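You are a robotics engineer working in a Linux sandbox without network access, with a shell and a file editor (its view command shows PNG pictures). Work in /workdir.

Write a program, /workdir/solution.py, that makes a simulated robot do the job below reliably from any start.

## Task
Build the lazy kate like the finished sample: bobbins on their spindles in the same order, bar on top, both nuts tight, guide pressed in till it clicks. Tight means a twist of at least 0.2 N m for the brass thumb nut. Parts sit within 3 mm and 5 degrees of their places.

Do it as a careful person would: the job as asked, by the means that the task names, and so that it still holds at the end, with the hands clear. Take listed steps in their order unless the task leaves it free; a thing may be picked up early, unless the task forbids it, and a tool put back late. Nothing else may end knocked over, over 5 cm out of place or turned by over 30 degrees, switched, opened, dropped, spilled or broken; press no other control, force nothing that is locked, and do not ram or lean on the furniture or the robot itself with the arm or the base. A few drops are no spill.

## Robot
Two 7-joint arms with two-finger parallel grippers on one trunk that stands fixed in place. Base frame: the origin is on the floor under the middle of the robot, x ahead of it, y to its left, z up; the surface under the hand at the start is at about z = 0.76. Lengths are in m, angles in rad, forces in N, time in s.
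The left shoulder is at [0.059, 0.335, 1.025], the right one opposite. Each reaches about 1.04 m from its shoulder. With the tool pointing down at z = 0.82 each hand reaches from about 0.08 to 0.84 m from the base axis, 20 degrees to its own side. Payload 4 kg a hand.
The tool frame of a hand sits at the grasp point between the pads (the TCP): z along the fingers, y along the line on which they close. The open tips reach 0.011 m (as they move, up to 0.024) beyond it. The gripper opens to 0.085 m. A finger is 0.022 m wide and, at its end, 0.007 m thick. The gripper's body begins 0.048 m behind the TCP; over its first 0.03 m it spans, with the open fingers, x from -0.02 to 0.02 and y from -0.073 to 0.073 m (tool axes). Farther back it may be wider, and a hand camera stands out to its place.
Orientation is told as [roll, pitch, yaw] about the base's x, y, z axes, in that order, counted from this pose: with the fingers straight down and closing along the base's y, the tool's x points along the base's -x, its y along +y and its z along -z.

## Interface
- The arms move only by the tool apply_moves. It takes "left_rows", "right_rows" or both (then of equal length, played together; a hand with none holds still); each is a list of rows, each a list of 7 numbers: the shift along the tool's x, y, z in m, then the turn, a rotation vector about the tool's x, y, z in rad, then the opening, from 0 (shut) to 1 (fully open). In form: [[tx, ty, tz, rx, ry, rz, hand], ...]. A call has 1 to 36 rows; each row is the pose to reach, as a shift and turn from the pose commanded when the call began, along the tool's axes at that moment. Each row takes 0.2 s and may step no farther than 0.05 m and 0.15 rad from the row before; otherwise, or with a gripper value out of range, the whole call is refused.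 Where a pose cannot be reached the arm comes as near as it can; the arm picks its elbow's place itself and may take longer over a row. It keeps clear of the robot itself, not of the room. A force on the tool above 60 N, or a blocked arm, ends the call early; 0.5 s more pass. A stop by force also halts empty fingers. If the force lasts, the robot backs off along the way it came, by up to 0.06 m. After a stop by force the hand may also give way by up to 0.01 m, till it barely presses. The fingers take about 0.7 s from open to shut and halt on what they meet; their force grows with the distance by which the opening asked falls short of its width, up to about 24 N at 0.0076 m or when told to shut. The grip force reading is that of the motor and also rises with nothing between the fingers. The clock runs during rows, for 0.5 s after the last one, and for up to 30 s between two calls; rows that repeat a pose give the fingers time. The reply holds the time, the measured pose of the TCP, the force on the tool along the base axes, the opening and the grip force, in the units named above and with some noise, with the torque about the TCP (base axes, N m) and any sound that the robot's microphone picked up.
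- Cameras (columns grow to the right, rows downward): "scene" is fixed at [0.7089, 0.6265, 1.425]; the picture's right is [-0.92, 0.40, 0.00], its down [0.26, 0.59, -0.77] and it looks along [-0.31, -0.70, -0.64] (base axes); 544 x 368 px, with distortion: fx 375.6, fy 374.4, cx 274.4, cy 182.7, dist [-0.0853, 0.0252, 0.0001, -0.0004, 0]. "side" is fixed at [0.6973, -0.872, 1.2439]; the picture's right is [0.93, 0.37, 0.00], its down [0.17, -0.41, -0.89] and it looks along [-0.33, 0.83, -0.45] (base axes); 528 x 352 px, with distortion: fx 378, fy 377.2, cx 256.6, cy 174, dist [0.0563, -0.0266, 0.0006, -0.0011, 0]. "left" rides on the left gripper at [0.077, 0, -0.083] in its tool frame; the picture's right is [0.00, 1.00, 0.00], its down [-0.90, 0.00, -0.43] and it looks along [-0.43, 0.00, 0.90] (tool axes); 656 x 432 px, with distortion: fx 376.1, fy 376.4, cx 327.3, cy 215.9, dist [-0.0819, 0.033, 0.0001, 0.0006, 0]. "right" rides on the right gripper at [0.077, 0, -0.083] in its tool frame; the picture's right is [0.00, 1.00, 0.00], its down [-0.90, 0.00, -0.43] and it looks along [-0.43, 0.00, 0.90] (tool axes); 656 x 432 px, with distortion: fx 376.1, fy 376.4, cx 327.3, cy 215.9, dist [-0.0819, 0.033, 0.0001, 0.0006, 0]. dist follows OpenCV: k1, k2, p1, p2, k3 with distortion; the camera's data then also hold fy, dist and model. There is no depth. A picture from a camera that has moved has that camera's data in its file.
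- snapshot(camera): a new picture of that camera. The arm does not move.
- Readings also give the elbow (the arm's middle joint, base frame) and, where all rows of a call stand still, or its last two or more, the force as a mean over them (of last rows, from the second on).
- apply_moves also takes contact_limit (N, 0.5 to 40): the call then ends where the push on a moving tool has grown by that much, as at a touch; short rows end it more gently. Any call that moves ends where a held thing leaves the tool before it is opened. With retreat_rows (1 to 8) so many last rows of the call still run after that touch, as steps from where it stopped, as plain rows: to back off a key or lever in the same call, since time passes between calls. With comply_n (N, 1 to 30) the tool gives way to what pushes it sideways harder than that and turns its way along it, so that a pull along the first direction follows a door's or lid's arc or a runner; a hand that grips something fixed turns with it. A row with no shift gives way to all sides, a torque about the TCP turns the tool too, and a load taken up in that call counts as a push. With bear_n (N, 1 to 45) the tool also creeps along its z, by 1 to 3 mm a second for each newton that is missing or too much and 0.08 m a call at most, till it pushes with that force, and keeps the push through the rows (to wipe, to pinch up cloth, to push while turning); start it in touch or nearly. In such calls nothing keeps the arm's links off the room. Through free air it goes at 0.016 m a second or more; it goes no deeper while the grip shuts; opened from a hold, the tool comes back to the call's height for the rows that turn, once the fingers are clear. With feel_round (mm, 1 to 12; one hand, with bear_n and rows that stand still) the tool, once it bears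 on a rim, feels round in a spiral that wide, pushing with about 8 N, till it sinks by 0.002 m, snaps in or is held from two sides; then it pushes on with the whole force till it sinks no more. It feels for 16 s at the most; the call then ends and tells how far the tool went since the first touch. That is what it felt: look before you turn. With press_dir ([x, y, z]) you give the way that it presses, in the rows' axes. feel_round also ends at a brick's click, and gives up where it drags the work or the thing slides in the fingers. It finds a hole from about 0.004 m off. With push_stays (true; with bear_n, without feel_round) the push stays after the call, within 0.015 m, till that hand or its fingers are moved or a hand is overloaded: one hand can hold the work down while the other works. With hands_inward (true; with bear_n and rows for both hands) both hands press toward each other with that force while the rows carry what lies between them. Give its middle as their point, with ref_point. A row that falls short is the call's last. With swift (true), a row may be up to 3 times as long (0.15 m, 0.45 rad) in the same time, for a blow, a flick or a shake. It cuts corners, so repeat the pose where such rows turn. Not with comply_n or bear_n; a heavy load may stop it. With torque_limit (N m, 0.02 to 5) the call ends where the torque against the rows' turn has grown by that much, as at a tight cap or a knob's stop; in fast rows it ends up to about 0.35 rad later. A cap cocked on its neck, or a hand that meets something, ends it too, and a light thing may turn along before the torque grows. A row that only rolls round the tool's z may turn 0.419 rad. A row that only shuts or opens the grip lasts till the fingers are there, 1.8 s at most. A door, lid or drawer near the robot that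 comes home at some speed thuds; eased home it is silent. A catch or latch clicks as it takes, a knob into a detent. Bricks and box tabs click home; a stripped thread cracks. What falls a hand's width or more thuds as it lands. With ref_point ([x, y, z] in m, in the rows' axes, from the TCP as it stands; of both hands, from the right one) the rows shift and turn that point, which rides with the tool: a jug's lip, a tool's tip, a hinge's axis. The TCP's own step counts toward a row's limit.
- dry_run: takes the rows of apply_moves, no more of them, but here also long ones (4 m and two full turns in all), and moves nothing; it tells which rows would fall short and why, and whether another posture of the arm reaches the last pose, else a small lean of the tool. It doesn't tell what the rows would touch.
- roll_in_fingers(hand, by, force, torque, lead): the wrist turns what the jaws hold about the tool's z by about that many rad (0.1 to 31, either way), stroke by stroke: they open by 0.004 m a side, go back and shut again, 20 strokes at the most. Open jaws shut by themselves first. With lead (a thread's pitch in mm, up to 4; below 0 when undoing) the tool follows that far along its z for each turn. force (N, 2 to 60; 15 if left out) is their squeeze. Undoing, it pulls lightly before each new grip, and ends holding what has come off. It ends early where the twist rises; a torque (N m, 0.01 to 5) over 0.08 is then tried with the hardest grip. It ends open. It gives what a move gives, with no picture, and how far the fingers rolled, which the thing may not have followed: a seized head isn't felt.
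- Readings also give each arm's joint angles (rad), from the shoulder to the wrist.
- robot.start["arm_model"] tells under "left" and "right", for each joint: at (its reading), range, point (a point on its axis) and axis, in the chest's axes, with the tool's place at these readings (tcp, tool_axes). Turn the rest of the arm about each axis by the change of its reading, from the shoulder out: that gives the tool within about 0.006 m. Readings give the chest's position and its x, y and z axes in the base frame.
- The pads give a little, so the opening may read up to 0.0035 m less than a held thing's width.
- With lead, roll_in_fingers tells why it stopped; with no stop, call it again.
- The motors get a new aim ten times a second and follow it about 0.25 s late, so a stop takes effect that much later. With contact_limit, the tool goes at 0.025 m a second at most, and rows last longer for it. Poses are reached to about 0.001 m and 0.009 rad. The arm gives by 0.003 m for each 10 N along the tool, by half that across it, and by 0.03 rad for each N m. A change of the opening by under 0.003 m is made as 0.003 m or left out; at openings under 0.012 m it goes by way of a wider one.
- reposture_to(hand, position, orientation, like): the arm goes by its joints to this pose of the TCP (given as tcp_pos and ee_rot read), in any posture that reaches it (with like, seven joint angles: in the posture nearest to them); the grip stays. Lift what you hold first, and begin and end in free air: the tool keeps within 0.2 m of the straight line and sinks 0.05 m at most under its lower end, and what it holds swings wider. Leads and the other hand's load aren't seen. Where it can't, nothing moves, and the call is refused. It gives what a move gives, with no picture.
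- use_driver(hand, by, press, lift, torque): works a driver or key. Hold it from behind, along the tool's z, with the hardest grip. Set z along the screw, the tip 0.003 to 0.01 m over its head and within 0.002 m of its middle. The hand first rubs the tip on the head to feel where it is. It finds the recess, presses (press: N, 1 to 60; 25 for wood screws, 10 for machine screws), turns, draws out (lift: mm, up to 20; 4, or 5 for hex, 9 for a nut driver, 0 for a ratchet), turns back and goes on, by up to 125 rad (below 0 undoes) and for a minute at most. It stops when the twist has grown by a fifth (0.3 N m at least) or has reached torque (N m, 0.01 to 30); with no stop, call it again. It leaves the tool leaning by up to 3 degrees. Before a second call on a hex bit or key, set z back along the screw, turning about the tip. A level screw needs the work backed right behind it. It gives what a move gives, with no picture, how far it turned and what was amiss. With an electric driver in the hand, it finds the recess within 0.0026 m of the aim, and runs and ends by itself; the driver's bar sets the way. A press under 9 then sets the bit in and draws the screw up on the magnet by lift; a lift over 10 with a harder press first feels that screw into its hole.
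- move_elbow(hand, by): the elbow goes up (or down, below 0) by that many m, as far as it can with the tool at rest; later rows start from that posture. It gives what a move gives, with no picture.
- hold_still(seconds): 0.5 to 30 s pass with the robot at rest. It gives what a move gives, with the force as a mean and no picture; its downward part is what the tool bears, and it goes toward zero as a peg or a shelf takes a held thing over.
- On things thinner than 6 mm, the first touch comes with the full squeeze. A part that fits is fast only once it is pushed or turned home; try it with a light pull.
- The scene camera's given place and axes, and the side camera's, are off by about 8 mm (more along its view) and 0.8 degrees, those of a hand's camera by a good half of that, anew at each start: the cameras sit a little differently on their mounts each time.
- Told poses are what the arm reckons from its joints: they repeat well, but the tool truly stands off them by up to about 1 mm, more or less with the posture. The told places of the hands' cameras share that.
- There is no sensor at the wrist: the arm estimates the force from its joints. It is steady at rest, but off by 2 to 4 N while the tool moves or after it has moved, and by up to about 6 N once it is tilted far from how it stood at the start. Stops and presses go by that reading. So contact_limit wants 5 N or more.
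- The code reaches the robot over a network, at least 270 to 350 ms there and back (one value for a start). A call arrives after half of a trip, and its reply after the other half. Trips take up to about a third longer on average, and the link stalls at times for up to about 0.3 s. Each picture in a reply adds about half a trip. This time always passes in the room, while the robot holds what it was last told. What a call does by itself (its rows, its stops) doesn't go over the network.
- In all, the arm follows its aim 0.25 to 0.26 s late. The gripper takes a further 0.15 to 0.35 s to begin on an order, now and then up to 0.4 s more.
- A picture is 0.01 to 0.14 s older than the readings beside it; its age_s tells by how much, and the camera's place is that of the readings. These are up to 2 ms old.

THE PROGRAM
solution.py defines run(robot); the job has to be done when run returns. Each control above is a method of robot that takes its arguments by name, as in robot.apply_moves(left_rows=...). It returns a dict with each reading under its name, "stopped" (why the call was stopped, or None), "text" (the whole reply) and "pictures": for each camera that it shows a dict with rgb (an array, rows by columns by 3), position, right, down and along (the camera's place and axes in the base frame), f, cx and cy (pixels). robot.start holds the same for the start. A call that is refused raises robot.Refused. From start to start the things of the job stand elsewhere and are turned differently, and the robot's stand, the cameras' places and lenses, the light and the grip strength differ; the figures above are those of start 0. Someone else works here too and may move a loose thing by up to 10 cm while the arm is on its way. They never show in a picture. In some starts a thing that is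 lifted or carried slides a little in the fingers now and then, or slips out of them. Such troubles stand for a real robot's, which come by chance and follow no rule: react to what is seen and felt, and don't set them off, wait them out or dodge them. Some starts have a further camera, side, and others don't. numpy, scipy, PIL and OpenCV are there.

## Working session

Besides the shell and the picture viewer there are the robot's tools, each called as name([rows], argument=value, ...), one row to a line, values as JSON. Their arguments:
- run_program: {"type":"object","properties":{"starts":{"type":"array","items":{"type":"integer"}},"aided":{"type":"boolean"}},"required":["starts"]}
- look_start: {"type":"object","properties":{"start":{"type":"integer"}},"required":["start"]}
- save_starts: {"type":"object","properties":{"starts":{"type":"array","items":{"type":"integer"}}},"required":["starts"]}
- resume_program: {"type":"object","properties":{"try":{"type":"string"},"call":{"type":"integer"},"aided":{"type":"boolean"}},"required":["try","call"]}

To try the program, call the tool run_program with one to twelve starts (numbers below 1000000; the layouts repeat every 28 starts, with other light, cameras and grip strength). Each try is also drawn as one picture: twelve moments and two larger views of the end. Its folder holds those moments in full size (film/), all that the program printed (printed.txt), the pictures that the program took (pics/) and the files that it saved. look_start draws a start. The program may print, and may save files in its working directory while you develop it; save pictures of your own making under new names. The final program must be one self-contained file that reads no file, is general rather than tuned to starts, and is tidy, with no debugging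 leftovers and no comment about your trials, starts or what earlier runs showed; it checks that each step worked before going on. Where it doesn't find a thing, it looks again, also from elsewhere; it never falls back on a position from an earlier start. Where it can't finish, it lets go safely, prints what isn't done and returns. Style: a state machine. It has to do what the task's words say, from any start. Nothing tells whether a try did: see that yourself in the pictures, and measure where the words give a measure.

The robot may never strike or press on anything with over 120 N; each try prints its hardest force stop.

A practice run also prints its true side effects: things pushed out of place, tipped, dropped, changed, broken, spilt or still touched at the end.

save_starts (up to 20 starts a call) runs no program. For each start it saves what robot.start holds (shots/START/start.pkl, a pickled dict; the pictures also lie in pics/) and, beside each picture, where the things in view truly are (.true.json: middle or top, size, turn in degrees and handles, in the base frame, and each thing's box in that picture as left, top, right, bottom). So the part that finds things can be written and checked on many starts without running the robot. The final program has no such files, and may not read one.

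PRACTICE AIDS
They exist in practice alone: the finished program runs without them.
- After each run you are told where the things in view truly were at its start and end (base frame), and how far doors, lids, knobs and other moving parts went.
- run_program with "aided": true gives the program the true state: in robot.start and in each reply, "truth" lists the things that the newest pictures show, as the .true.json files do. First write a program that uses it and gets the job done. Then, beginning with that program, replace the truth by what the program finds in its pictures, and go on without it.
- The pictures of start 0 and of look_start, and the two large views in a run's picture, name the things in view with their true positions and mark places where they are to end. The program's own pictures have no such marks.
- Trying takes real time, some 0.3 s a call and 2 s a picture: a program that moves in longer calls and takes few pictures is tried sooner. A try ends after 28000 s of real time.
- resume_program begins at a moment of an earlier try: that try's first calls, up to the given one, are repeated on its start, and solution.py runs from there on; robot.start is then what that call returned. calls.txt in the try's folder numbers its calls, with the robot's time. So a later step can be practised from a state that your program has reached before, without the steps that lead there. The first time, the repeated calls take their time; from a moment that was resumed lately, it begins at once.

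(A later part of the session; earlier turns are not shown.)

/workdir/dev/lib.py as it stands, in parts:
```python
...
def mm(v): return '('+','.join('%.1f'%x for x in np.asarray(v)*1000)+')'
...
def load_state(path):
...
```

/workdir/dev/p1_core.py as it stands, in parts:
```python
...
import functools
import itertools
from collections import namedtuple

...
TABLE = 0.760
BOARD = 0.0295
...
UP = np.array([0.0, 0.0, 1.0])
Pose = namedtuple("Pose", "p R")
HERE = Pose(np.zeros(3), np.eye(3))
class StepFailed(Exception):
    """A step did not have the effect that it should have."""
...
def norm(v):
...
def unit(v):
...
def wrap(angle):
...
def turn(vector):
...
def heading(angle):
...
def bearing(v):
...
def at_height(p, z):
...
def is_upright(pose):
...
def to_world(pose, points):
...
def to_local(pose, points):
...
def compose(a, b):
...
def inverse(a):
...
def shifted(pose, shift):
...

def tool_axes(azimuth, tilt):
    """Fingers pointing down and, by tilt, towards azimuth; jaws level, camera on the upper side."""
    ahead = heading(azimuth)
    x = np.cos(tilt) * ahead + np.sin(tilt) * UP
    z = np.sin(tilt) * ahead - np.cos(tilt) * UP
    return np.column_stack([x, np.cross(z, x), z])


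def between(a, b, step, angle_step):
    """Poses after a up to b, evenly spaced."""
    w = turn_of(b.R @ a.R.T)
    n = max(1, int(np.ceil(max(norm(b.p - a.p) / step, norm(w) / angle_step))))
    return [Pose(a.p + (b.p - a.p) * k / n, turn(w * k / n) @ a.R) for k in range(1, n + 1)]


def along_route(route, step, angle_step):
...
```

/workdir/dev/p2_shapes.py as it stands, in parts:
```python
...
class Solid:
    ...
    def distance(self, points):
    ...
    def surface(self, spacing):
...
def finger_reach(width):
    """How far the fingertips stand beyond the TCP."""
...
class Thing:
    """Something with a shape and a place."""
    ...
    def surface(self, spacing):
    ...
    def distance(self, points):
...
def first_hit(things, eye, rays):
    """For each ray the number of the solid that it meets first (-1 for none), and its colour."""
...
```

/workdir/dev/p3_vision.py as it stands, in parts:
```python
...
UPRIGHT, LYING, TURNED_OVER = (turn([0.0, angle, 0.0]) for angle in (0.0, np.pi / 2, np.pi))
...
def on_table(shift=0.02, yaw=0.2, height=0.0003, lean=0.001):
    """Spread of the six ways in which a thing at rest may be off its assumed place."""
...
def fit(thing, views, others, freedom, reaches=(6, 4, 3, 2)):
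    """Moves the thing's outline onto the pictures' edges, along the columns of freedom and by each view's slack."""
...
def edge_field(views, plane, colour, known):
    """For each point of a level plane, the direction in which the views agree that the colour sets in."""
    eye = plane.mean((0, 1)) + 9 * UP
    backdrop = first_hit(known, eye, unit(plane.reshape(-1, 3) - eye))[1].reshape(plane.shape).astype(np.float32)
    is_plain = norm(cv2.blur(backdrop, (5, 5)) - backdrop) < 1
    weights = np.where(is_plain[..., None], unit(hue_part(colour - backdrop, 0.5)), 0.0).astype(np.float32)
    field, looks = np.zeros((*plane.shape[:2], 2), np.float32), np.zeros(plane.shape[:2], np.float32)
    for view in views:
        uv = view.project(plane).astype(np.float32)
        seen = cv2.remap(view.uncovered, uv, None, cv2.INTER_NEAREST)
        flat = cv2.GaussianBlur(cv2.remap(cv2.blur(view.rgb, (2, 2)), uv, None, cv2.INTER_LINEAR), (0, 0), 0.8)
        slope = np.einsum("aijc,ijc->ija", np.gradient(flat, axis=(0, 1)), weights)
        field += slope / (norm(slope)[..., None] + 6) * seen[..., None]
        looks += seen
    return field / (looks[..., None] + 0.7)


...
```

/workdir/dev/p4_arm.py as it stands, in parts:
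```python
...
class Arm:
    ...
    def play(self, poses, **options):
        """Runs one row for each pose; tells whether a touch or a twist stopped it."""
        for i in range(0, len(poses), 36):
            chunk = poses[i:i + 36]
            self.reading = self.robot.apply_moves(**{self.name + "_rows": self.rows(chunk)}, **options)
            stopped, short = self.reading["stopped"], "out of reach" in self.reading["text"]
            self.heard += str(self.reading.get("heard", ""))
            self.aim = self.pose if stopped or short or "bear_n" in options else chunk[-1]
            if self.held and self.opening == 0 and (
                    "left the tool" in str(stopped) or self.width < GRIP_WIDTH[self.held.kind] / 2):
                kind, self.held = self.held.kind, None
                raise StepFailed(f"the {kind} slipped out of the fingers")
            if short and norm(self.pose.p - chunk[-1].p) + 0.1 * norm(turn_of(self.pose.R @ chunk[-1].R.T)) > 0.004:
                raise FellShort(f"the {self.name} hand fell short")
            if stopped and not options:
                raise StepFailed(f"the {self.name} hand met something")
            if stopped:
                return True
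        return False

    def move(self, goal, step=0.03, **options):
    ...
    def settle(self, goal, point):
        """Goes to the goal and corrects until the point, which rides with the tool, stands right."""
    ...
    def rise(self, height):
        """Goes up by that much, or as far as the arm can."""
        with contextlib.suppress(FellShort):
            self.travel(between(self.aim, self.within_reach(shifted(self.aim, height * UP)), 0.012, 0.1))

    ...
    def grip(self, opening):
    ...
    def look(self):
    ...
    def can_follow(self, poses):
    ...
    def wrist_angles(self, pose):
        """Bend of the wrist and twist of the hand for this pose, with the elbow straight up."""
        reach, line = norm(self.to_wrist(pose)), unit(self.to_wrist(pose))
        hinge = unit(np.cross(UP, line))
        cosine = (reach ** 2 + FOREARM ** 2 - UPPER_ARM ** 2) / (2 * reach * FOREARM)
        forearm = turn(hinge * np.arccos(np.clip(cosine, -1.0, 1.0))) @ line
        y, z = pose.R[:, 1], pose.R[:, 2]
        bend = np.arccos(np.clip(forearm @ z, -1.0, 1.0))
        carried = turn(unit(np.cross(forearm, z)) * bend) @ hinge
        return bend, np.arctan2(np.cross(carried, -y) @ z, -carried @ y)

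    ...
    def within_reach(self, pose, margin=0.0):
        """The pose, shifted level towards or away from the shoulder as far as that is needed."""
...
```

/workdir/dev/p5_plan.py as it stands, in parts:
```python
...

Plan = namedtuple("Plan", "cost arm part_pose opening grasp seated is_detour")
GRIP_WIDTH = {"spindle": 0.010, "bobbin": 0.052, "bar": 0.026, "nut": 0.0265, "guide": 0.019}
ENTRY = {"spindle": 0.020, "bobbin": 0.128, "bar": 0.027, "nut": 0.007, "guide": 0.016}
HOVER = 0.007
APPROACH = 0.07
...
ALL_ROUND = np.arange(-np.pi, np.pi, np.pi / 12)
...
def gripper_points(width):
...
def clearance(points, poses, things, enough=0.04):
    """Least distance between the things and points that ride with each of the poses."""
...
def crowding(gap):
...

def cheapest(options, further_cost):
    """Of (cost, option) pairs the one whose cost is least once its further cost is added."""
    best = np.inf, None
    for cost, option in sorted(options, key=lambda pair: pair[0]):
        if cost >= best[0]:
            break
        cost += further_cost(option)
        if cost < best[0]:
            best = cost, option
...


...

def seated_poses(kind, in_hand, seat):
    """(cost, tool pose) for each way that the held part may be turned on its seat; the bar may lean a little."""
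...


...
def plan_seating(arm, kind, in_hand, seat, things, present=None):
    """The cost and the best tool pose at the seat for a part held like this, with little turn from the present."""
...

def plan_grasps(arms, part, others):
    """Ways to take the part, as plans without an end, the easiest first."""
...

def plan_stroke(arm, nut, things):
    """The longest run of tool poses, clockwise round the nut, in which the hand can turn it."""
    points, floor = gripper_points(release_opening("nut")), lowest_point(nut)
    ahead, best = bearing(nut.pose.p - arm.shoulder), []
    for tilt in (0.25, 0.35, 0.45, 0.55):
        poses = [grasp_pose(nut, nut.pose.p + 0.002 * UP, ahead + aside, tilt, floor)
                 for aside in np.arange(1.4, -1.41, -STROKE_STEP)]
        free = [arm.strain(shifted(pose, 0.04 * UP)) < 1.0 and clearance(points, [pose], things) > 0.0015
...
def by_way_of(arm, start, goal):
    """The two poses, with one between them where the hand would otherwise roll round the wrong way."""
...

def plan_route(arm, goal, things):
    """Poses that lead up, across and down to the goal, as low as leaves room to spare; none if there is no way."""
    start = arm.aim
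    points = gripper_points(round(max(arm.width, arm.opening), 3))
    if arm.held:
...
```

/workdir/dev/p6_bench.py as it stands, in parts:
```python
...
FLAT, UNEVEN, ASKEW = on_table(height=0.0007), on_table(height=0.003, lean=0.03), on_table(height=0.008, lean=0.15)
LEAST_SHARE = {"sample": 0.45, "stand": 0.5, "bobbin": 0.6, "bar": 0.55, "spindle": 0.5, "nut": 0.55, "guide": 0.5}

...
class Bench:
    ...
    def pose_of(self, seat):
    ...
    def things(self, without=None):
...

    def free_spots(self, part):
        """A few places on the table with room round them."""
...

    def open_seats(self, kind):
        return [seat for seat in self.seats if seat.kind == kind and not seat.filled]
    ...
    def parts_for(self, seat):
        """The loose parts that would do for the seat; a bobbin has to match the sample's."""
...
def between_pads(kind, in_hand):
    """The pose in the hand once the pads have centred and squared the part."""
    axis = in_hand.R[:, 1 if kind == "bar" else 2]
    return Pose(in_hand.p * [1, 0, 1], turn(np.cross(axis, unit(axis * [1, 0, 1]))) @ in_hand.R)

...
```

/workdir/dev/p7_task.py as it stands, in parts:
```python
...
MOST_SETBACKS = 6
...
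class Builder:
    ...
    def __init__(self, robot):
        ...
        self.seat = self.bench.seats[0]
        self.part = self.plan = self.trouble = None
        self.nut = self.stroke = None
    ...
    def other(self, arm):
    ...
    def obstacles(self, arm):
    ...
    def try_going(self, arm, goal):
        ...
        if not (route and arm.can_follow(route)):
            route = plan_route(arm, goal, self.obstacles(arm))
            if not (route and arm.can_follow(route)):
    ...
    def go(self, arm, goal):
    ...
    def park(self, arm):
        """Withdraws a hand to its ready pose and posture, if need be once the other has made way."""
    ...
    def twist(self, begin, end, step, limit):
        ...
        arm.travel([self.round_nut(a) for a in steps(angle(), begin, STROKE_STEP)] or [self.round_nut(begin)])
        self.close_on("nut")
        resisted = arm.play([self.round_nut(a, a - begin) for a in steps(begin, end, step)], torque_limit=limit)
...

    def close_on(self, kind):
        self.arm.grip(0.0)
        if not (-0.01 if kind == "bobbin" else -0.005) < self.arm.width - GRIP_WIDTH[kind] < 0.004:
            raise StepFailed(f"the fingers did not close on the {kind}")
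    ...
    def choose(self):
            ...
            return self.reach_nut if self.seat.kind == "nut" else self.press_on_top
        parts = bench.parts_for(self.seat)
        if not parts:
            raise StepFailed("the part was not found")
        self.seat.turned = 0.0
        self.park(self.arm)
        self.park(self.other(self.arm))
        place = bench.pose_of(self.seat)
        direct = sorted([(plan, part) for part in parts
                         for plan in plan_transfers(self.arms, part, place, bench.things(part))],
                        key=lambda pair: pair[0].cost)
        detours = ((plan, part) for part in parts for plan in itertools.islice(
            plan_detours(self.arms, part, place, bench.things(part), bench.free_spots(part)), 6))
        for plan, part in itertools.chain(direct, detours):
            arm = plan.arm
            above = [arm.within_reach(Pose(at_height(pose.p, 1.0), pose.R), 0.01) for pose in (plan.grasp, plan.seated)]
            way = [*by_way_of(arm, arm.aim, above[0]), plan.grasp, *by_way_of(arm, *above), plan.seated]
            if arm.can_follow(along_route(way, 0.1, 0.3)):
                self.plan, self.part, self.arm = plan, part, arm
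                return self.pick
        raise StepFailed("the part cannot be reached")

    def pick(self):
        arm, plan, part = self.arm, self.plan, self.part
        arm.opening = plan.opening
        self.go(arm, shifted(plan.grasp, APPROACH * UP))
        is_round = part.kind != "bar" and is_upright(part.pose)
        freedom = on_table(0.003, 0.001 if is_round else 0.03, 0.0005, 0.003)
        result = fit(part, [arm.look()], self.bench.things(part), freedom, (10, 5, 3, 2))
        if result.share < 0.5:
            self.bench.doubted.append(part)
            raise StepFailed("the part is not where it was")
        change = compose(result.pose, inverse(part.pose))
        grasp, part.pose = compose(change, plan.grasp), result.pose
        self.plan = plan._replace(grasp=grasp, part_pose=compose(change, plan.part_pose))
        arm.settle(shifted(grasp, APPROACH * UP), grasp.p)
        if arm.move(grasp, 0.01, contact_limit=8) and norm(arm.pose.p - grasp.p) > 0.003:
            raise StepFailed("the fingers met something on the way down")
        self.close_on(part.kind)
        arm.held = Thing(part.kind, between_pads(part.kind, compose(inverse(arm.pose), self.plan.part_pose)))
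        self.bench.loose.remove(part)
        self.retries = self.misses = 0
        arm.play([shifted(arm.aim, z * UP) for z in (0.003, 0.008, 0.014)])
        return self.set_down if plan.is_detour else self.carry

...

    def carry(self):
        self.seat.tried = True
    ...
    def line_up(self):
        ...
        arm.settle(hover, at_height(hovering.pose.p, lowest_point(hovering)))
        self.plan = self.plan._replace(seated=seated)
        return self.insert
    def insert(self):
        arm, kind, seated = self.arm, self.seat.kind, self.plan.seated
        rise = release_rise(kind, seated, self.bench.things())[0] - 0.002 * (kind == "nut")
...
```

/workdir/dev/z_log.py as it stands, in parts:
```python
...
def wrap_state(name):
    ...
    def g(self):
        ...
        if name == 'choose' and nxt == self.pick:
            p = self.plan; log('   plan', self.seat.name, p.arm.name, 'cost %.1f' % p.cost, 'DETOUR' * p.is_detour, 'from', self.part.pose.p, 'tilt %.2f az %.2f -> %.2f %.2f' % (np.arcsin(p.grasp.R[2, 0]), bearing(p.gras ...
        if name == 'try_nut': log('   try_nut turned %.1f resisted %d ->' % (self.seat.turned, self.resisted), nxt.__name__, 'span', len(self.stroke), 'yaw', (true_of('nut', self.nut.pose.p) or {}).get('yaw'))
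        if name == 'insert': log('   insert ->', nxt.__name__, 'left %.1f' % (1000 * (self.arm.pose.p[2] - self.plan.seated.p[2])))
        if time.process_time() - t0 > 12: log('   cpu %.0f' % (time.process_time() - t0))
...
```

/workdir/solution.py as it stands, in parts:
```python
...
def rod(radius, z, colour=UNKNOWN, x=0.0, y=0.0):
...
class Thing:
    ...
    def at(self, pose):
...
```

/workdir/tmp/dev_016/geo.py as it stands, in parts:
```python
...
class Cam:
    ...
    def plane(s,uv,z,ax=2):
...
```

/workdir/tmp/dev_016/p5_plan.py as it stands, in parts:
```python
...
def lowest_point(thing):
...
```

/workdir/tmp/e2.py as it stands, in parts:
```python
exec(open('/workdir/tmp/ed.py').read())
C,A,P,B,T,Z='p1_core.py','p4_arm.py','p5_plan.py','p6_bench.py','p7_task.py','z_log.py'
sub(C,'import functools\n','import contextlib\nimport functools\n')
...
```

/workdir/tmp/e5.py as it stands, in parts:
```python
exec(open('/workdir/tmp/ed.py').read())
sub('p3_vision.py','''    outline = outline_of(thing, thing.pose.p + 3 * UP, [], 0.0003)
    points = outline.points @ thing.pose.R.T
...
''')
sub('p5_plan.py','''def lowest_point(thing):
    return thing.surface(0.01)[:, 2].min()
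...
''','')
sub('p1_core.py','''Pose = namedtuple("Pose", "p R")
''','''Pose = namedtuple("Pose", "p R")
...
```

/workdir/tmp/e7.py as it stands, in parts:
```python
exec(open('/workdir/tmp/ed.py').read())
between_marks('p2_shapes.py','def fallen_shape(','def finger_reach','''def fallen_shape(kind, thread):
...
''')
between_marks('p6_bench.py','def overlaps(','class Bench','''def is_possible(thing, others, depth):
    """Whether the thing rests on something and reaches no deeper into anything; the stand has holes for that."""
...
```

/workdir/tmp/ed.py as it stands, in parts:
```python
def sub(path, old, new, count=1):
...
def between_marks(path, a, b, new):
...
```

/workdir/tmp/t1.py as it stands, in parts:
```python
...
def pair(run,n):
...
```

View /workdir/tmp/m.png

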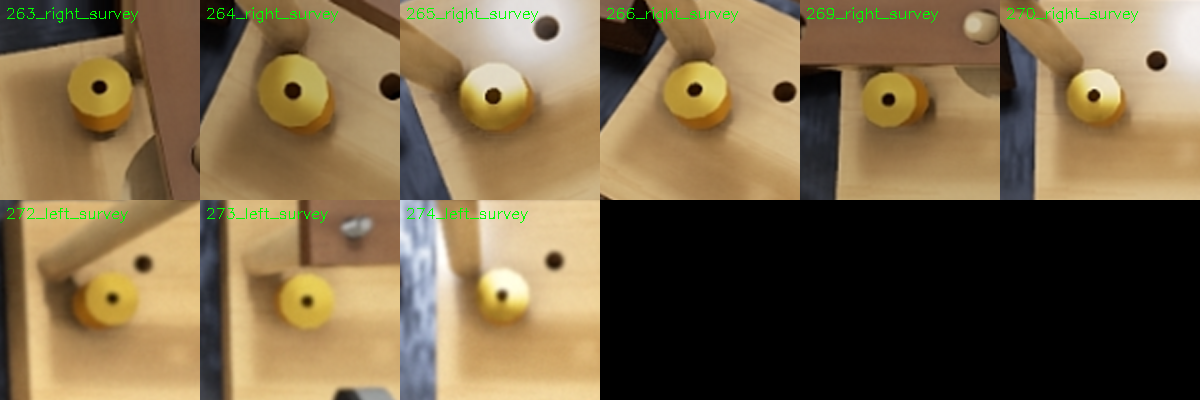

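```bash
cd /workdir; cat > tmp/e8.py <<'E'
exec(open('/workdir/tmp/ed.py').read())
sub('p3_vision.py','''    backdrop = first_hit(known, eye, unit(plane.reshape(-1, 3) - eye))[1].reshape(plane.shape).astype(np.float32)
''','''    below = [thing for thing in known if lowest_point(thing) < plane[0, 0, 2]]
    backdrop = first_hit(below, eye, unit(plane.reshape(-1, 3) - eye))[1].reshape(plane.shape).astype(np.float32)
''')
sub('p6_bench.py','"spindle": 0.5, "nut"','"spindle": 0.6, "nut"')
between_marks('p1_core.py','def tool_axes(','def between(','''def turn_onto(a, b):
    """The least turn that takes one direction onto another."""
    return turn(unit(np.cross(a, b)) * np.arccos(np.clip(unit(a) @ unit(b), -1.0, 1.0)))


def jaw_axes(jaws, tilt):
    """Tool axes with the jaws along that line and the fingers down, but by tilt towards the camera's side."""
    ahead = unit(np.cross(UP, jaws))
    up = np.cross(jaws, ahead)
    return np.column_stack([np.cos(tilt) * ahead + np.sin(tilt) * up, jaws, np.sin(tilt) * ahead - np.cos(tilt) * up])


def tool_axes(azimuth, tilt):
    return jaw_axes(np.cross(heading(azimuth), UP), tilt)


def drawn_up(tool, distance):
    """The tool pose raised as steeply as it can be without moving along the jaws."""
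    return shifted(tool, distance * unit(UP - tool.R[2, 1] * tool.R[:, 1]))


''')
sub('p4_arm.py','''        bend = np.arccos(np.clip(forearm @ z, -1.0, 1.0))
        carried = turn(unit(np.cross(forearm, z)) * bend) @ hinge
        return bend, np.arctan2(''','''        carried = turn_onto(forearm, z) @ hinge
        return np.arccos(np.clip(forearm @ z, -1.0, 1.0)), np.arctan2(''')
sub('p4_arm.py','''            if self.held and self.opening == 0 and (
                    "left the tool" in str(stopped) or self.width < GRIP_WIDTH[self.held.kind] / 2):''','''            if self.held and self.opening == 0 and ("left the tool" in str(stopped) or self.width < 0.004):''')
sub('p4_arm.py','self.within_reach(shifted(self.aim, height * UP))','self.within_reach(drawn_up(self.aim, height))')
sub('p6_bench.py','turn(np.cross(axis, unit(axis * [1, 0, 1]))) @ in_hand.R','turn_onto(axis, axis * [1, 0, 1]) @ in_hand.R')
sub('p5_plan.py','"cost arm part_pose opening grasp seated is_detour"','"arm part part_pose opening grasp goal is_detour"')
between_marks('p5_plan.py','def cheapest(','def seated_poses','''def by_cost(options):
    return sorted(options, key=lambda option: option[0])


def ranked(options, complete):
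    """Completes (cost, option) pairs that come cheapest first, which adds to their cost, and gives them in order."""
    done = []
    for cost, option in itertools.chain(options, [(np.inf, None)]):
        while done and done[0][0] < cost:
            yield done.pop(0)
        if cost == np.inf:
            return
        further_cost, completed = complete(option)
        done = by_cost([*done, (cost + further_cost, completed)])


def cheapest(options, further_cost):
    """Of (cost, option) pairs the one whose cost is least once its further cost is added."""
    return next(ranked(by_cost(options), lambda option: (further_cost(option), option)), (np.inf, None))


def long_axis(kind, pose):
    return pose.R[:, 1 if kind == "bar" else 2]


def grip_width(part, jaws):
    return 0.014 if part.kind == "bar" and abs(part.pose.R[:, 2] @ jaws) > 0.7 else GRIP_WIDTH[part.kind]


def grasp_styles(part):
    """Ways to take the part, with their costs: its pose as counted, the pinched point, how deep, and tool axes."""
    kind, pose = part.kind, part.pose
    ends = [pose] if kind in ("guide", "nut") else [pose, Pose(pose.p, pose.R @ TURNED_OVER)]
    pose = max(ends, key=lambda end: end.R[2, 2])
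    if kind == "bar":
        lines = [sign * pose.R[:, axis] for sign in (1, -1) for axis in (0, 2) if abs(pose.R[2, axis]) < 0.8]
        for jaws, along, side, tilt in itertools.product(lines, (0.0, 0.034, 0.06, 0.09, 0.118), (1, -1),
                                                         (0.3, 0.55, 0.75, 0.95)):
            pinch = to_world(pose, [0.0, side * along, 0.0])
            yield 12 * along + 1.5 * (tilt - 0.3), (pose, pinch, SHALLOW, [jaw_axes(jaws, tilt)])
    elif is_upright(pose):
        depth, best_tilt = (SHALLOW, 0.35) if kind == "nut" else (DEEP, 0.5)
        for tilt in (0.2, 0.35, 0.5, 0.62, 0.78, 0.95):
            all_round = [tool_axes(azimuth, tilt) for azimuth in ALL_ROUND]
            yield 2.5 * abs(tilt - best_tilt), (pose, to_world(pose, PINCHES[kind][0] * UP), depth, all_round)
    else:
        rolls = (0.0, 0.3, -0.3, 0.55, -0.55) if kind == "bobbin" else (0.0, 0.2, -0.2)
        for pose, sign, roll in itertools.product(ends, (1, -1), rolls):
            jaws = turn(roll * pose.R[:, 2]) @ unit(np.cross(sign * pose.R[:, 2], UP))
            depth = DEEP if kind == "bobbin" and roll == 0 else SHALLOW
            for height, tilt in itertools.product(PINCHES[kind], (-0.9, -0.7, -0.5, -0.3, 0.0, 0.3, 0.6, 0.9)):
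                cost = 20 * abs(height - PINCHES[kind][0]) + abs(tilt + 0.5) + 3 * abs(roll)
                yield cost, (pose, to_world(pose, height * UP), depth, [jaw_axes(jaws, tilt)])


def grasp_pose(pinch, depth, R, width, floor):
    """Tool pose with the pinched point that deep between the pads, or less, to keep the fingertips off the floor."""
    tip = finger_reach(width)
    tool = Pose(pinch - R @ [-0.009 * R[2, 0] * (depth == SHALLOW), 0.0, tip - depth], R)
    lowest = tool.p[2] + tip * R[2, 2] - 0.011 * abs(R[2, 0]) - (width / 2 + 0.0075) * abs(R[2, 1])
    return drawn_up(tool, max(0.0, floor + min(0.003, 0.15 * width) - lowest) / norm(R[:2, 1]))


''')
sub('p5_plan.py','''ENTRY = {''','''PINCHES = {"spindle": (0.044, 0.02, 0.062, 0.0), "bobbin": (0.027, 0.0), "nut": (0.002,), "guide": (0.014, 0.022)}
SHALLOW, DEEP = 0.005, 0.018
ENTRY = {''')
between_marks('p5_plan.py','def plan_grasps(','def plan_stroke','''def plan_grasps(arms, part, others, most=np.inf):
    """Ways to take the part, as plans without a goal, with their costs, the easiest first."""
    def crowding_at(plan):
        points = gripper_points(plan.opening)
        if to_world(plan.grasp, points)[:, 2].min() < TABLE:
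            return np.inf
        return crowding(clearance(points, [drawn_up(plan.grasp, z) for z in np.linspace(0, APPROACH, 6)], others))

    def best_of(style):
        arm, part_pose, pinch, depth, tool_turns = style
        options = []
        for R in tool_turns:
            width = grip_width(part, R[:, 1])
            grasp = grasp_pose(pinch, depth, R, width, floor)
            if (R[2, 1] ** 2 < 0.01) or to_local(grasp, pinch)[2] < finger_reach(width) - 0.002:
                strain = arm.strain(grasp) + arm.strain(drawn_up(grasp, APPROACH))
                options += [(strain + extra, Plan(arm, part, part_pose, width + margin, grasp, None, False))
                            for margin, extra in ((0.02, 0.0), (0.009, 0.5))]
        return cheapest(options, crowding_at)

    floor = lowest_point(part)
    return ranked(by_cost((cost, (arm, *style)) for cost, style in grasp_styles(part) for arm in arms if cost < most),
                  best_of)


def plan_transfers(arms, part, seat, others, most=np.inf):
    """Ways to take the part from where it is to the seat, with their costs, the easiest first."""
    def with_seating(plan):
        if grip_width(part, plan.grasp.R[:, 1]) != GRIP_WIDTH[part.kind]:
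            return np.inf, None
        cost, seated = plan_seating(plan.arm, part.kind, compose(inverse(plan.grasp), plan.part_pose), seat, others)
        return cost, plan._replace(goal=seated)

    return ranked(plan_grasps(arms, part, others, most), with_seating)


def resting_turns(plan):
    """Turns of the hand after which the part can be let go on the table; a bar on its side then tips flat."""
    kind, jaws = plan.part.kind, plan.grasp.R[:, 1]
    level = turn_onto(jaws, jaws * [1, 1, 0])
    is_thin, jaws = grip_width(plan.part, jaws) != GRIP_WIDTH[kind], level @ jaws
    axis, ahead = level @ long_axis(kind, plan.part_pose), np.cross(jaws, UP)
    slope = np.arctan2(axis[2], axis @ ahead)
    tips = wrap(slope - np.pi * np.array([0.0, 1.0, 0.5, -0.5][:4 if kind == "bobbin" else 3 if kind == "nut" else 2]))
    return [turn(roll * ahead) @ turn(tip * jaws) @ level
            for tip in tips[np.abs(tips) < 1.8] for roll in ((0.85, -0.85) if is_thin else (0.0,))]


def plan_layings(arms, part, others, spots, edge):
    """Ways to set the part down on one of the spots, each in another pose, with their costs, the easiest first."""
    def with_room(option):
        plan, laid = option
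        key = np.append(laid.p, 0.1 * long_axis(part.kind, laid))
        points, load = gripper_points(plan.opening), part.at(laid).surface(0.01)
        if any(norm(key - other) < 0.03 for other in taken) or load[:, 0].min() < edge + 0.025:
            return np.inf, None
        gap = min(clearance(points, [plan.goal], others), clearance(load, [HERE], others))
        if gap < 0.008:
            return np.inf, None
        taken.append(key)
        return crowding(gap - 0.005), option

    options, taken = [], []
    for cost, plan in itertools.islice(plan_grasps(arms, part, others), 16):
        for R in resting_turns(plan):
            middle = (TABLE - lowest_point(part.at(Pose(np.zeros(3), R @ plan.part_pose.R)))) * UP
            tool = Pose(middle + R @ (plan.grasp.p - plan.part_pose.p), R @ plan.grasp.R)
            drop = max(0.0, TABLE + 0.001 - to_world(tool, gripper_points(plan.opening))[:, 2].min())
            for spin, spot in itertools.product(ALL_ROUND[::2], spots) if drop < 0.007 else ():
                place = Pose(at_height(spot, 0.0), turn(spin * UP))
                goal, laid = compose(place, shifted(tool, drop * UP)), compose(place, Pose(middle, R @ plan.part_pose.R))
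                effort = 2 * norm(spot - part.pose.p) + 0.3 * abs(spin) + 100 * drop + 2 * (not is_upright(laid))
                options.append((cost + effort + plan.arm.strain(goal), (plan._replace(goal=goal, is_detour=True), laid)))
    return ranked(by_cost(options), with_room)


def plan_detours(arms, part, seat, others, spots, edge):
    """Ways to set the part down such that it can be taken to the seat from there, the easiest first."""
    def with_onward(option):
        plan, laid = option
        if part.kind == "bar":
            laid = Pose(at_height(laid.p, TABLE + 0.007), turn((bearing(laid.R[:, 1]) - np.pi / 2) * UP))
        return next(plan_transfers(arms, part.at(laid), seat, others, 0.7), (np.inf,))[0], plan

    return ranked(itertools.islice(plan_layings(arms, part, others, spots, edge), 24), with_onward)


''')
sub('p5_plan.py','''        poses = [grasp_pose(nut, nut.pose.p + 0.002 * UP, ahead + aside, tilt, floor)
''','''        poses = [grasp_pose(pinch, SHALLOW, tool_axes(ahead + aside, tilt), GRIP_WIDTH["nut"], floor)
''')
sub('p5_plan.py','''    ahead, best = bearing(nut.pose.p - arm.shoulder), []''','''    pinch, ahead, best = nut.pose.p + PINCHES["nut"][0] * UP, bearing(nut.pose.p - arm.shoulder), []''')
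sub('p6_bench.py','''    axis = in_hand.R[:, 1 if kind == "bar" else 2]
''','''    axis = long_axis(kind, in_hand)
''')
between_marks('p6_bench.py','    def free_spots(','    def open_seats','''    def free_spots(self, things):
        """A few places on the table with room between them and the things."""
        offsets = itertools.product((-0.17, -0.145, -0.12, -0.09, -0.06), np.arange(-0.4, 0.5, 0.025), [0.01 - BOARD])
        spots = self.base.pose.p + np.array(list(offsets))
        room = np.min([spots[:, 0] - self.edge - 0.02, *[thing.distance(spots) for thing in things]], axis=0)
        chosen = []
        for spot in spots[np.argsort(0.04 * norm(spots - self.base.pose.p) - np.minimum(room, 0.07))]:
            if len(chosen) < 6 and all(norm(spot - other) > 0.08 for other in chosen):
                chosen.append(spot)
        return chosen

    def ways_to_fill(self, seat, arms):
        """Plans that bring a part to the seat; else that turn it on the table; else that clear its neighbours away."""
        parts, place = self.parts_for(seat), self.pose_of(seat)
        if not parts:
            raise StepFailed("the part was not found")
        direct = [itertools.islice(plan_transfers(arms, part, place, self.things(part)), 6) for part in parts]
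        for _, plan in heapq.merge(*direct, key=lambda pair: pair[0]):
            yield plan
        for part in parts:
            others = self.things(part)
            for _, plan in itertools.islice(plan_detours(arms, part, place, others, self.free_spots(others), self.edge), 6):
                yield plan
        points = np.vstack([part.surface(0.01) for part in parts])
        for gap, part in by_cost((part.distance(points).min() - 0.7 * (part.surface(0.01)[:, 2].max() - TABLE), part)
                                 for part in self.loose if part not in parts):
            room = [Thing("room", Pose(wanted.pose.p, UPRIGHT), [rod(0.12, (-0.1, 0.1))]) for wanted in parts]
            layings = plan_layings(arms, part, self.things(part), self.free_spots(self.things(part) + room), self.edge)
            for _, (plan, _) in itertools.islice(layings, 6) if gap < 0.02 else ():
                yield plan

''')
sub('p1_core.py','import itertools\n','import heapq\nimport itertools\n')
# ---- task
between_marks('p7_task.py','        parts = bench.parts_for(self.seat)\n','    def carry(self)','''        self.seat.turned = 0.0
        self.park(self.arm)
        self.park(self.other(self.arm))
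        for plan in bench.ways_to_fill(self.seat, self.arms):
            arm = plan.arm
            above = [arm.within_reach(Pose(at_height(pose.p, 1.0), pose.R), 0.01) for pose in (plan.grasp, plan.goal)]
            way = [*by_way_of(arm, arm.aim, above[0]), plan.grasp, *by_way_of(arm, *above), plan.goal]
            if (plan_route(arm, drawn_up(plan.grasp, APPROACH), self.obstacles(arm), plan.opening)
                    and arm.can_follow(along_route(way, 0.1, 0.3))):
                self.plan, self.arm = plan, arm
                return self.pick
        raise StepFailed("the part cannot be reached")

    def pick(self):
        arm, plan, part = self.arm, self.plan, self.plan.part
        arm.opening = plan.opening
        self.go(arm, drawn_up(plan.grasp, APPROACH))
        is_round = part.kind != "bar" and is_upright(part.pose)
        freedom = on_table(0.003, 0.001 if is_round else 0.03, 0.0005, 0.003)
        result = fit(part, [arm.look()], self.bench.things(part), freedom, (10, 5, 3, 2))
        self.bench.doubted.append(part)
        if result.share < (0.5 if is_upright(part.pose) else 0.35):
            raise StepFailed("the part is not where it was")
        change = compose(result.pose, inverse(part.pose))
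        grasp, part.pose = compose(change, plan.grasp), result.pose
        self.plan = plan._replace(grasp=grasp, part_pose=compose(change, plan.part_pose))
        arm.settle(drawn_up(grasp, APPROACH), grasp.p)
        if arm.move(grasp, 0.01, contact_limit=8) and norm(arm.pose.p - grasp.p) > 0.003:
            raise StepFailed("the fingers met something on the way down")
        self.close_on(part.kind, grip_width(part, grasp.R[:, 1]))
        arm.held = Thing(part.kind, between_pads(part.kind, compose(inverse(arm.pose), self.plan.part_pose)))
        self.bench.doubted.remove(part)
        self.bench.loose.remove(part)
        self.retries = self.misses = 0
        arm.play([shifted(arm.aim, z * UP) for z in (0.003, 0.008, 0.014)])
        return self.set_down if plan.is_detour else self.carry

    def set_down(self):
        """Lays the part on the table, to be taken anew."""
        arm, plan = self.arm, self.plan
        self.go(arm, shifted(plan.goal, 0.015 * UP))
        arm.move(plan.goal, 0.003, contact_limit=7)
        self.bench.loose.append(arm.load)
        arm.held = None
        arm.grip(plan.opening)
        arm.rise(0.05)
        self.seat.setbacks += 0.5
        return self.survey if self.seat.setbacks <= MOST_SETBACKS else self.finish

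''')
sub('p7_task.py','self.part = self.plan = self.trouble = None','self.plan = self.trouble = None')
sub('p7_task.py','self.plan = self.plan._replace(seated=seated)','self.plan = self.plan._replace(goal=seated)')
sub('p7_task.py','self.seat.kind, self.plan.seated','self.seat.kind, self.plan.goal')
sub('p7_task.py','self.close_on("nut")','self.close_on("nut", GRIP_WIDTH["nut"])')
sub('p7_task.py','def close_on(self, kind):','def close_on(self, kind, width):')
sub('p7_task.py','self.arm.width - GRIP_WIDTH[kind] < 0.004','self.arm.width - width < 0.004')
sub('p7_task.py','route = plan_route(arm, goal, self.obstacles(arm))','route = plan_route(arm, goal, self.obstacles(arm), max(arm.width, arm.opening))')
sub('p5_plan.py','def plan_route(arm, goal, things):','def plan_route(arm, goal, things, opening):')
sub('p5_plan.py','gripper_points(round(max(arm.width, arm.opening), 3))','gripper_points(round(opening, 3))')
sub('z_log.py',"""'cost %.1f' % p.cost, 'DETOUR' * p.is_detour, 'from', self.part.pose.p, 'tilt %.2f az %.2f -> %.2f %.2f' % (np.arcsin(p.grasp.R[2, 0]), bearing(p.grasp.R[:, 0]), np.arctan2(p.seated.R[2, 0], -p.seated.R[2, 2]), bearing(np.cross(UP, p.seated.R[:, 1]))))""","""('DETOUR %s to %s' % (p.part.kind, p.goal.p)) * p.is_detour, 'from', p.part.pose.p, 'tilt %.2f az %.2f roll %.2f -> %.2f %.2f' % (np.arcsin(p.grasp.R[2, 0]), bearing(p.grasp.R[:, 0]), p.grasp.R[2, 1], np.arctan2(p.goal.R[2, 0], -p.goal.R[2, 2]), bearing(np.cross(UP, p.goal.R[:, 1]))))""")
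sub('z_log.py','self.plan.seated.p','self.plan.goal.p')
E
python tmp/e8.py; cat > tmp/ev5.py <<'E'
exec(open('/workdir/dev/lib.py').read())
# planner on the recorded scenes: the 'choose' state after each drop
import re,builtins
_P=Plan
def old_state(f):
    global Plan
    class Plan(tuple):
        def __new__(c,*a): return None
    b=load_state(f); Plan=_P; return b
cases=pickle.load(open('tmp/cases.pkl','rb')); sel=sys.argv[2:]
cs=[c for c in cases if c[3]['centre'][2]<0.9 and '%d/%d'%c[:2] not in('200/10','200/11') and (not sel or c[2] in sel or '%d/%d'%c[:2] in sel)]
for s,n,k,t in cs[int(sys.argv[1])::2]:
    fs=sorted(glob.glob(f'runs/027_start{s}/state*_choose.pkl')); t0=os.path.getmtime(f'runs/027_start{s}/stock{n:02d}.pkl'); c=np.array(t['centre'])
    for f in fs:
        b=old_state(f); part=[p for p in b.bench.loose if p.kind==k and norm(p.pose.p-c)<0.006]
        if part: break
    else: print(s,n,k,'no state'); continue
    part=part[0]; bench=b.bench; 
    for x in bench.loose: x.thread=None if x.kind!='bobbin' else np.ones(3)
    seat=(bench.open_seats(k) or [x for x in bench.seats if x.kind==k])[-1]; seat.filled=False; seat.home[1]%=5 if seat.home[1]>2 else 1e9 if seat.home[1]>0 else -1e9
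    if seat.home[1]>2: seat.home[1]-=5
    bench.parts_for=lambda seat:[part]; line='%d/%d %s t%d %s:'%(s,n,k[:3],t['tilt'],mm(c-bench.base.pose.p)); t0=time.process_time()
    for a in b.arms: a.aim=a.ready
    for step in range(5):
        plan=next((p for p in bench.ways_to_fill(seat,b.arms) if plan_route(p.arm,drawn_up(p.grasp,APPROACH),bench.things(),p.opening)),None)
        if plan is None: line+=' NONE'; break
        line+=' %s[%s t%.1f r%.1f>%.1f]'%('direct' if not plan.is_detour else 'detour' if plan.part is part else 'move-'+plan.part.kind[:3],plan.arm.name[0],np.arcsin(plan.grasp.R[2,0]),plan.grasp.R[2,1],np.arctan2(plan.goal.R[2,0],-plan.goal.R[2,2]))
        if not plan.is_detour: break
        laid=compose(plan.goal,compose(inverse(plan.grasp),plan.part_pose))
        if plan.part.kind=='bar': laid=Pose(at_height(laid.p, TABLE + 0.007), turn((bearing(laid.R[:, 1]) - np.pi / 2) * UP))
        plan.part.pose=laid
    print(line,'%.0fs'%(time.process_time()-t0),flush=True)
E
(timeout 570 python tmp/ev5.py 0 > tmp/o0 & timeout 570 python tmp/ev5.py 1 > tmp/o1; wait); sort -k2,2 -k1,1 tmp/o0 tmp/o1 | sed 's/\.[0-9],/,/g; s/\.[0-9])/)/'
```

```text
198/13 bar t90 (-117,-0,-16): move-nut[r t0.3 r0.0>0.4] move-nut[l t0.3 r0.0>0.4] NONE 35s
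201/9 bar t0 (-54,-6,5): direct[l t0.9 r0.0>0.9] 3s
203/11 bar t180 (-47,-6,5): direct[r t0.7 r-0.0>0.7] 3s
208/13 bar t0 (-68,-80,6): direct[r t0.7 r0.0>0.8] 3s
211/8 bar t0 (-45,-33,6): direct[l t0.9 r0.0>0.9] 3s
221/14 bar t128 (-98,-82,-13): move-nut[r t0.3 r0.0>0.4] NONE 17s
223/12 bar t90 (-90,-6,-16): move-nut[r t0.3 r0.0>0.4] NONE 20s
196/15 bob t109 (-114,82,11): direct[r t-0.3 r-0.3>0.9] 10s
196/9 bob t96 (-137,183,1): direct[r t-0.3 r0.5>1.4] 8s
200/9 bob t0 (-65,32,48): direct[l t0.6 r0.0>0.6] 3s
201/6 bob t0 (-52,104,48): direct[r t0.5 r0.0>0.5] 4s
203/10 bob t90 (-20,41,24): direct[r t-0.5 r0.3>1.1] 14s
203/9 bob t90 (-173,212,-4): direct[r t-0.5 r0.0>1.1] 1s
204/13 bob t109 (-114,79,11): direct[l t0.3 r-0.3>1.5] 57s
204/13 bob t90 (-115,250,-2): direct[l t0.0 r-0.3>1.6] 12s
204/6 bob t0 (-47,73,49): direct[r t0.5 r0.0>0.5] 3s
204/7 bob t90 (-129,221,-2): direct[l t0.0 r0.5>1.6] 6s
205/6 bob t0 (-51,62,50): direct[l t0.5 r0.0>0.5] 4s
205/7 bob t90 (-111,-44,-2): direct[l t0.0 r-0.3>1.6] 15s
208/5 bob t0 (-69,-3,48): direct[r t0.5 r0.0>0.5] 4s
211/5 bob t90 (-34,-24,26): direct[r t-0.7 r0.0>0.9] 12s
211/6 bob t90 (-130,23,-4): direct[l t0.0 r-0.3>1.6] 38s
216/10 bob t90 (-159,86,-3): direct[r t-0.5 r-0.3>1.1] 9s
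216/16 bob t96 (-57,189,1): direct[l t-0.5 r0.0>1.0] 9s
221/6 bob t90 (-153,1,-2): direct[l t0.0 r0.3>1.6] 30s
221/8 bob t112 (-104,60,13): direct[r t-0.7 r0.0>0.4] 10s
198/19 gui t90 (-92,-42,-19): move-bar[l t0.3 r-0.0>0.3] NONE 15s
200/2 gui t90 (70,268,-19): direct[l t0.0 r0.0>1.6] 1s
200/25 gui t90 (-89,360,-21): direct[l t-0.5 r0.0>1.1] 1s
204/3 gui t90 (-87,248,-20): detour[l t0.0 r0.2>0.0] direct[r t-0.5 r0.0>1.1] 23s
208/17 gui t0 (-69,19,26): direct[l t0.5 r0.0>0.5] 4s
216/23 gui t90 (-56,44,9): detour[r t0.9 r0.0>0.9] direct[l t-0.5 r0.0>1.1] 25s
221/20 gui t90 (-93,294,-18): direct[l t-0.5 r0.0>1.0] 3s
223/1 gui t90 (-87,194,-20): move-bob[r t0.5 r0.0>0.5] direct[r t0.0 r0.2>1.6] 6s
223/18 gui t90 (-62,75,9): direct[r t0.0 r0.2>1.6] 3s
196/18 nut t39 (-29,-161,-18): NONE 24s
216/18 nut t90 (-163,-30,-15): direct[r t-0.7 r0.0>0.9] 4s
216/19 nut t0 (-23,95,7): direct[l t0.2 r0.0>0.2] 6s
196/2 spi t90 (-91,281,-24): direct[l t0.0 r0.0>1.6] 3s
196/3 spi t90 (-94,229,-24): move-bob[r t0.5 r0.0>0.5] direct[l t-0.5 r0.0>1.1] 11s
198/2 spi t90 (9,-18,4): direct[l t0.6 r0.0>-1.0] 1s
198/3 spi t90 (-21,110,4): direct[l t-0.5 r0.0>1.1] 1s
200/2 spi t90 (-19,32,4): direct[l t-0.5 r0.0>1.1] 5s
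200/3 spi t90 (-107,193,-24): direct[r t0.0 r0.0>1.6] 3s
201/2 spi t90 (-149,188,-25): direct[l t0.0 r0.0>1.6] 3s
201/4 spi t75 (74,74,-7): direct[l t0.3 r0.0>-1.0] 5s
201/5 spi t90 (-152,59,-25): direct[l t-0.5 r0.0>1.1] 1s
203/2 spi t90 (13,-83,3): direct[r t-0.5 r0.0>1.1] 3s
203/3 spi t90 (160,38,-25): direct[l t0.9 r0.0>-0.7] 0s
204/3 spi t79 (-68,246,-10): direct[l t0.3 r0.0>1.7] 5s
204/4 spi t90 (-22,127,5): direct[l t-0.7 r0.0>0.9] 1s
205/5 spi t90 (-61,108,5): direct[l t-0.5 r0.0>1.1] 2s
208/2 spi t90 (-125,189,-24): direct[l t-0.3 r0.0>1.3] 3s
208/3 spi t91 (-45,131,6): direct[l t-0.5 r0.0>1.0] 3s
208/4 spi t90 (-128,137,-24): direct[l t-0.5 r0.0>1.1] 1s
211/2 spi t90 (-34,87,5): direct[l t-0.3 r0.0>1.3] 3s
211/3 spi t90 (-85,157,-24): direct[l t0.0 r0.0>1.6] 4s
211/4 spi t90 (-65,106,4): direct[l t-0.5 r0.0>1.1] 2s
216/2 spi t90 (3,-4,4): direct[l t0.3 r0.0>-1.3] 3s
216/3 spi t90 (-51,110,4): direct[l t-0.5 r0.0>1.1] 4s
216/4 spi t90 (-94,167,-24): direct[l t0.0 r0.0>1.6] 4s
221/2 spi t90 (2,-66,5): direct[l t-0.5 r0.0>1.1] 5s
221/3 spi t90 (160,49,-23): direct[l t-0.9 r0.0>0.7] 0s
221/4 spi t109 (56,-21,-1): direct[r t0.0 r0.2>1.2] 8s
221/4 spi t90 (-53,69,6): direct[r t-0.5 r0.0>1.1] 3s
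221/5 spi t90 (-164,-31,-23): direct[r t-0.5 r0.0>1.1] 2s
223/2 spi t90 (-122,205,-24): direct[l t0.6 r0.0>-1.0] 4s
223/3 spi t90 (-91,123,-24): direct[l t-0.5 r0.0>1.1] 3s
```

```bash
cd /workdir; ls; ls dev tmp | head -100; wc -l dev/*.py; cat dev/build.sh
```

```text
__pycache__
dev
pics
runs
shots
solution.py
start0
tmp
tools.py
dev:
base0.py
build.sh
exp1.py
geo.py
lg.sh
lib.py
mont.py
mont2.py
p1_core.py
p2_shapes.py
p3_vision.py
p4_arm.py
p5_plan.py
p6_bench.py
p7_task.py
pr.sh
show.py
showseat.py
z_log.py

tmp:
a.png
a.py
a1.py
a2.py
b.png
b.py
c.py
cal.pkl
cal.py
cases.pkl
chaos.py
d.py
d_right0.npy
dev_016
e.py
e1.py
e2.py
e3.py
e4.py
e5.py
e6.py
e7.py
e8.py
ed.py
ev.py
ev.sh
ev0.pkl
ev1.pkl
ev2.py
ev3.py
ev4.py
ev5.py
f.py
g.py
h.py
left.png
m.png
m0.png
m1.png
m2.png
o0
o1
p3_old.py
right.png
run.py
run_a.py
scene.png
show3.sh
side.png
t1.py
t2.py
t3.py
t4.py
t5.py
t6.py
t7.py
t8.py
t9.py
var1.py
variant.py
x2.py
x3.py
x4.py
x5.py
    31 dev/base0.py
    20 dev/exp1.py
    29 dev/geo.py
    50 dev/lib.py
    12 dev/mont.py
    12 dev/mont2.py
   133 dev/p1_core.py
   185 dev/p2_shapes.py
   268 dev/p3_vision.py
   168 dev/p4_arm.py
   309 dev/p5_plan.py
   287 dev/p6_bench.py
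   429 dev/p7_task.py
     8 dev/show.py
     8 dev/showseat.py
   133 dev/z_log.py
  2082 total
#!/bin/bash
# build.sh [final] [extra file]
cd /workdir
cat dev/p[1-9]_*.py > solution.py
if [ "$1" != final ]; then
  echo; echo "STATES = $(sed -n '/# -------- states/,/^def run/p' dev/p7_task.py | grep -oP '^    def \K\w+' | grep -v -e seated_pose -e in_view | python -c 'import sys; print(sys.stdin.read().split())')" >> solution.py
  cat dev/z_log.py $2 >> solution.py
fi
python -m py_compile solution.py && wc -l solution.py
```

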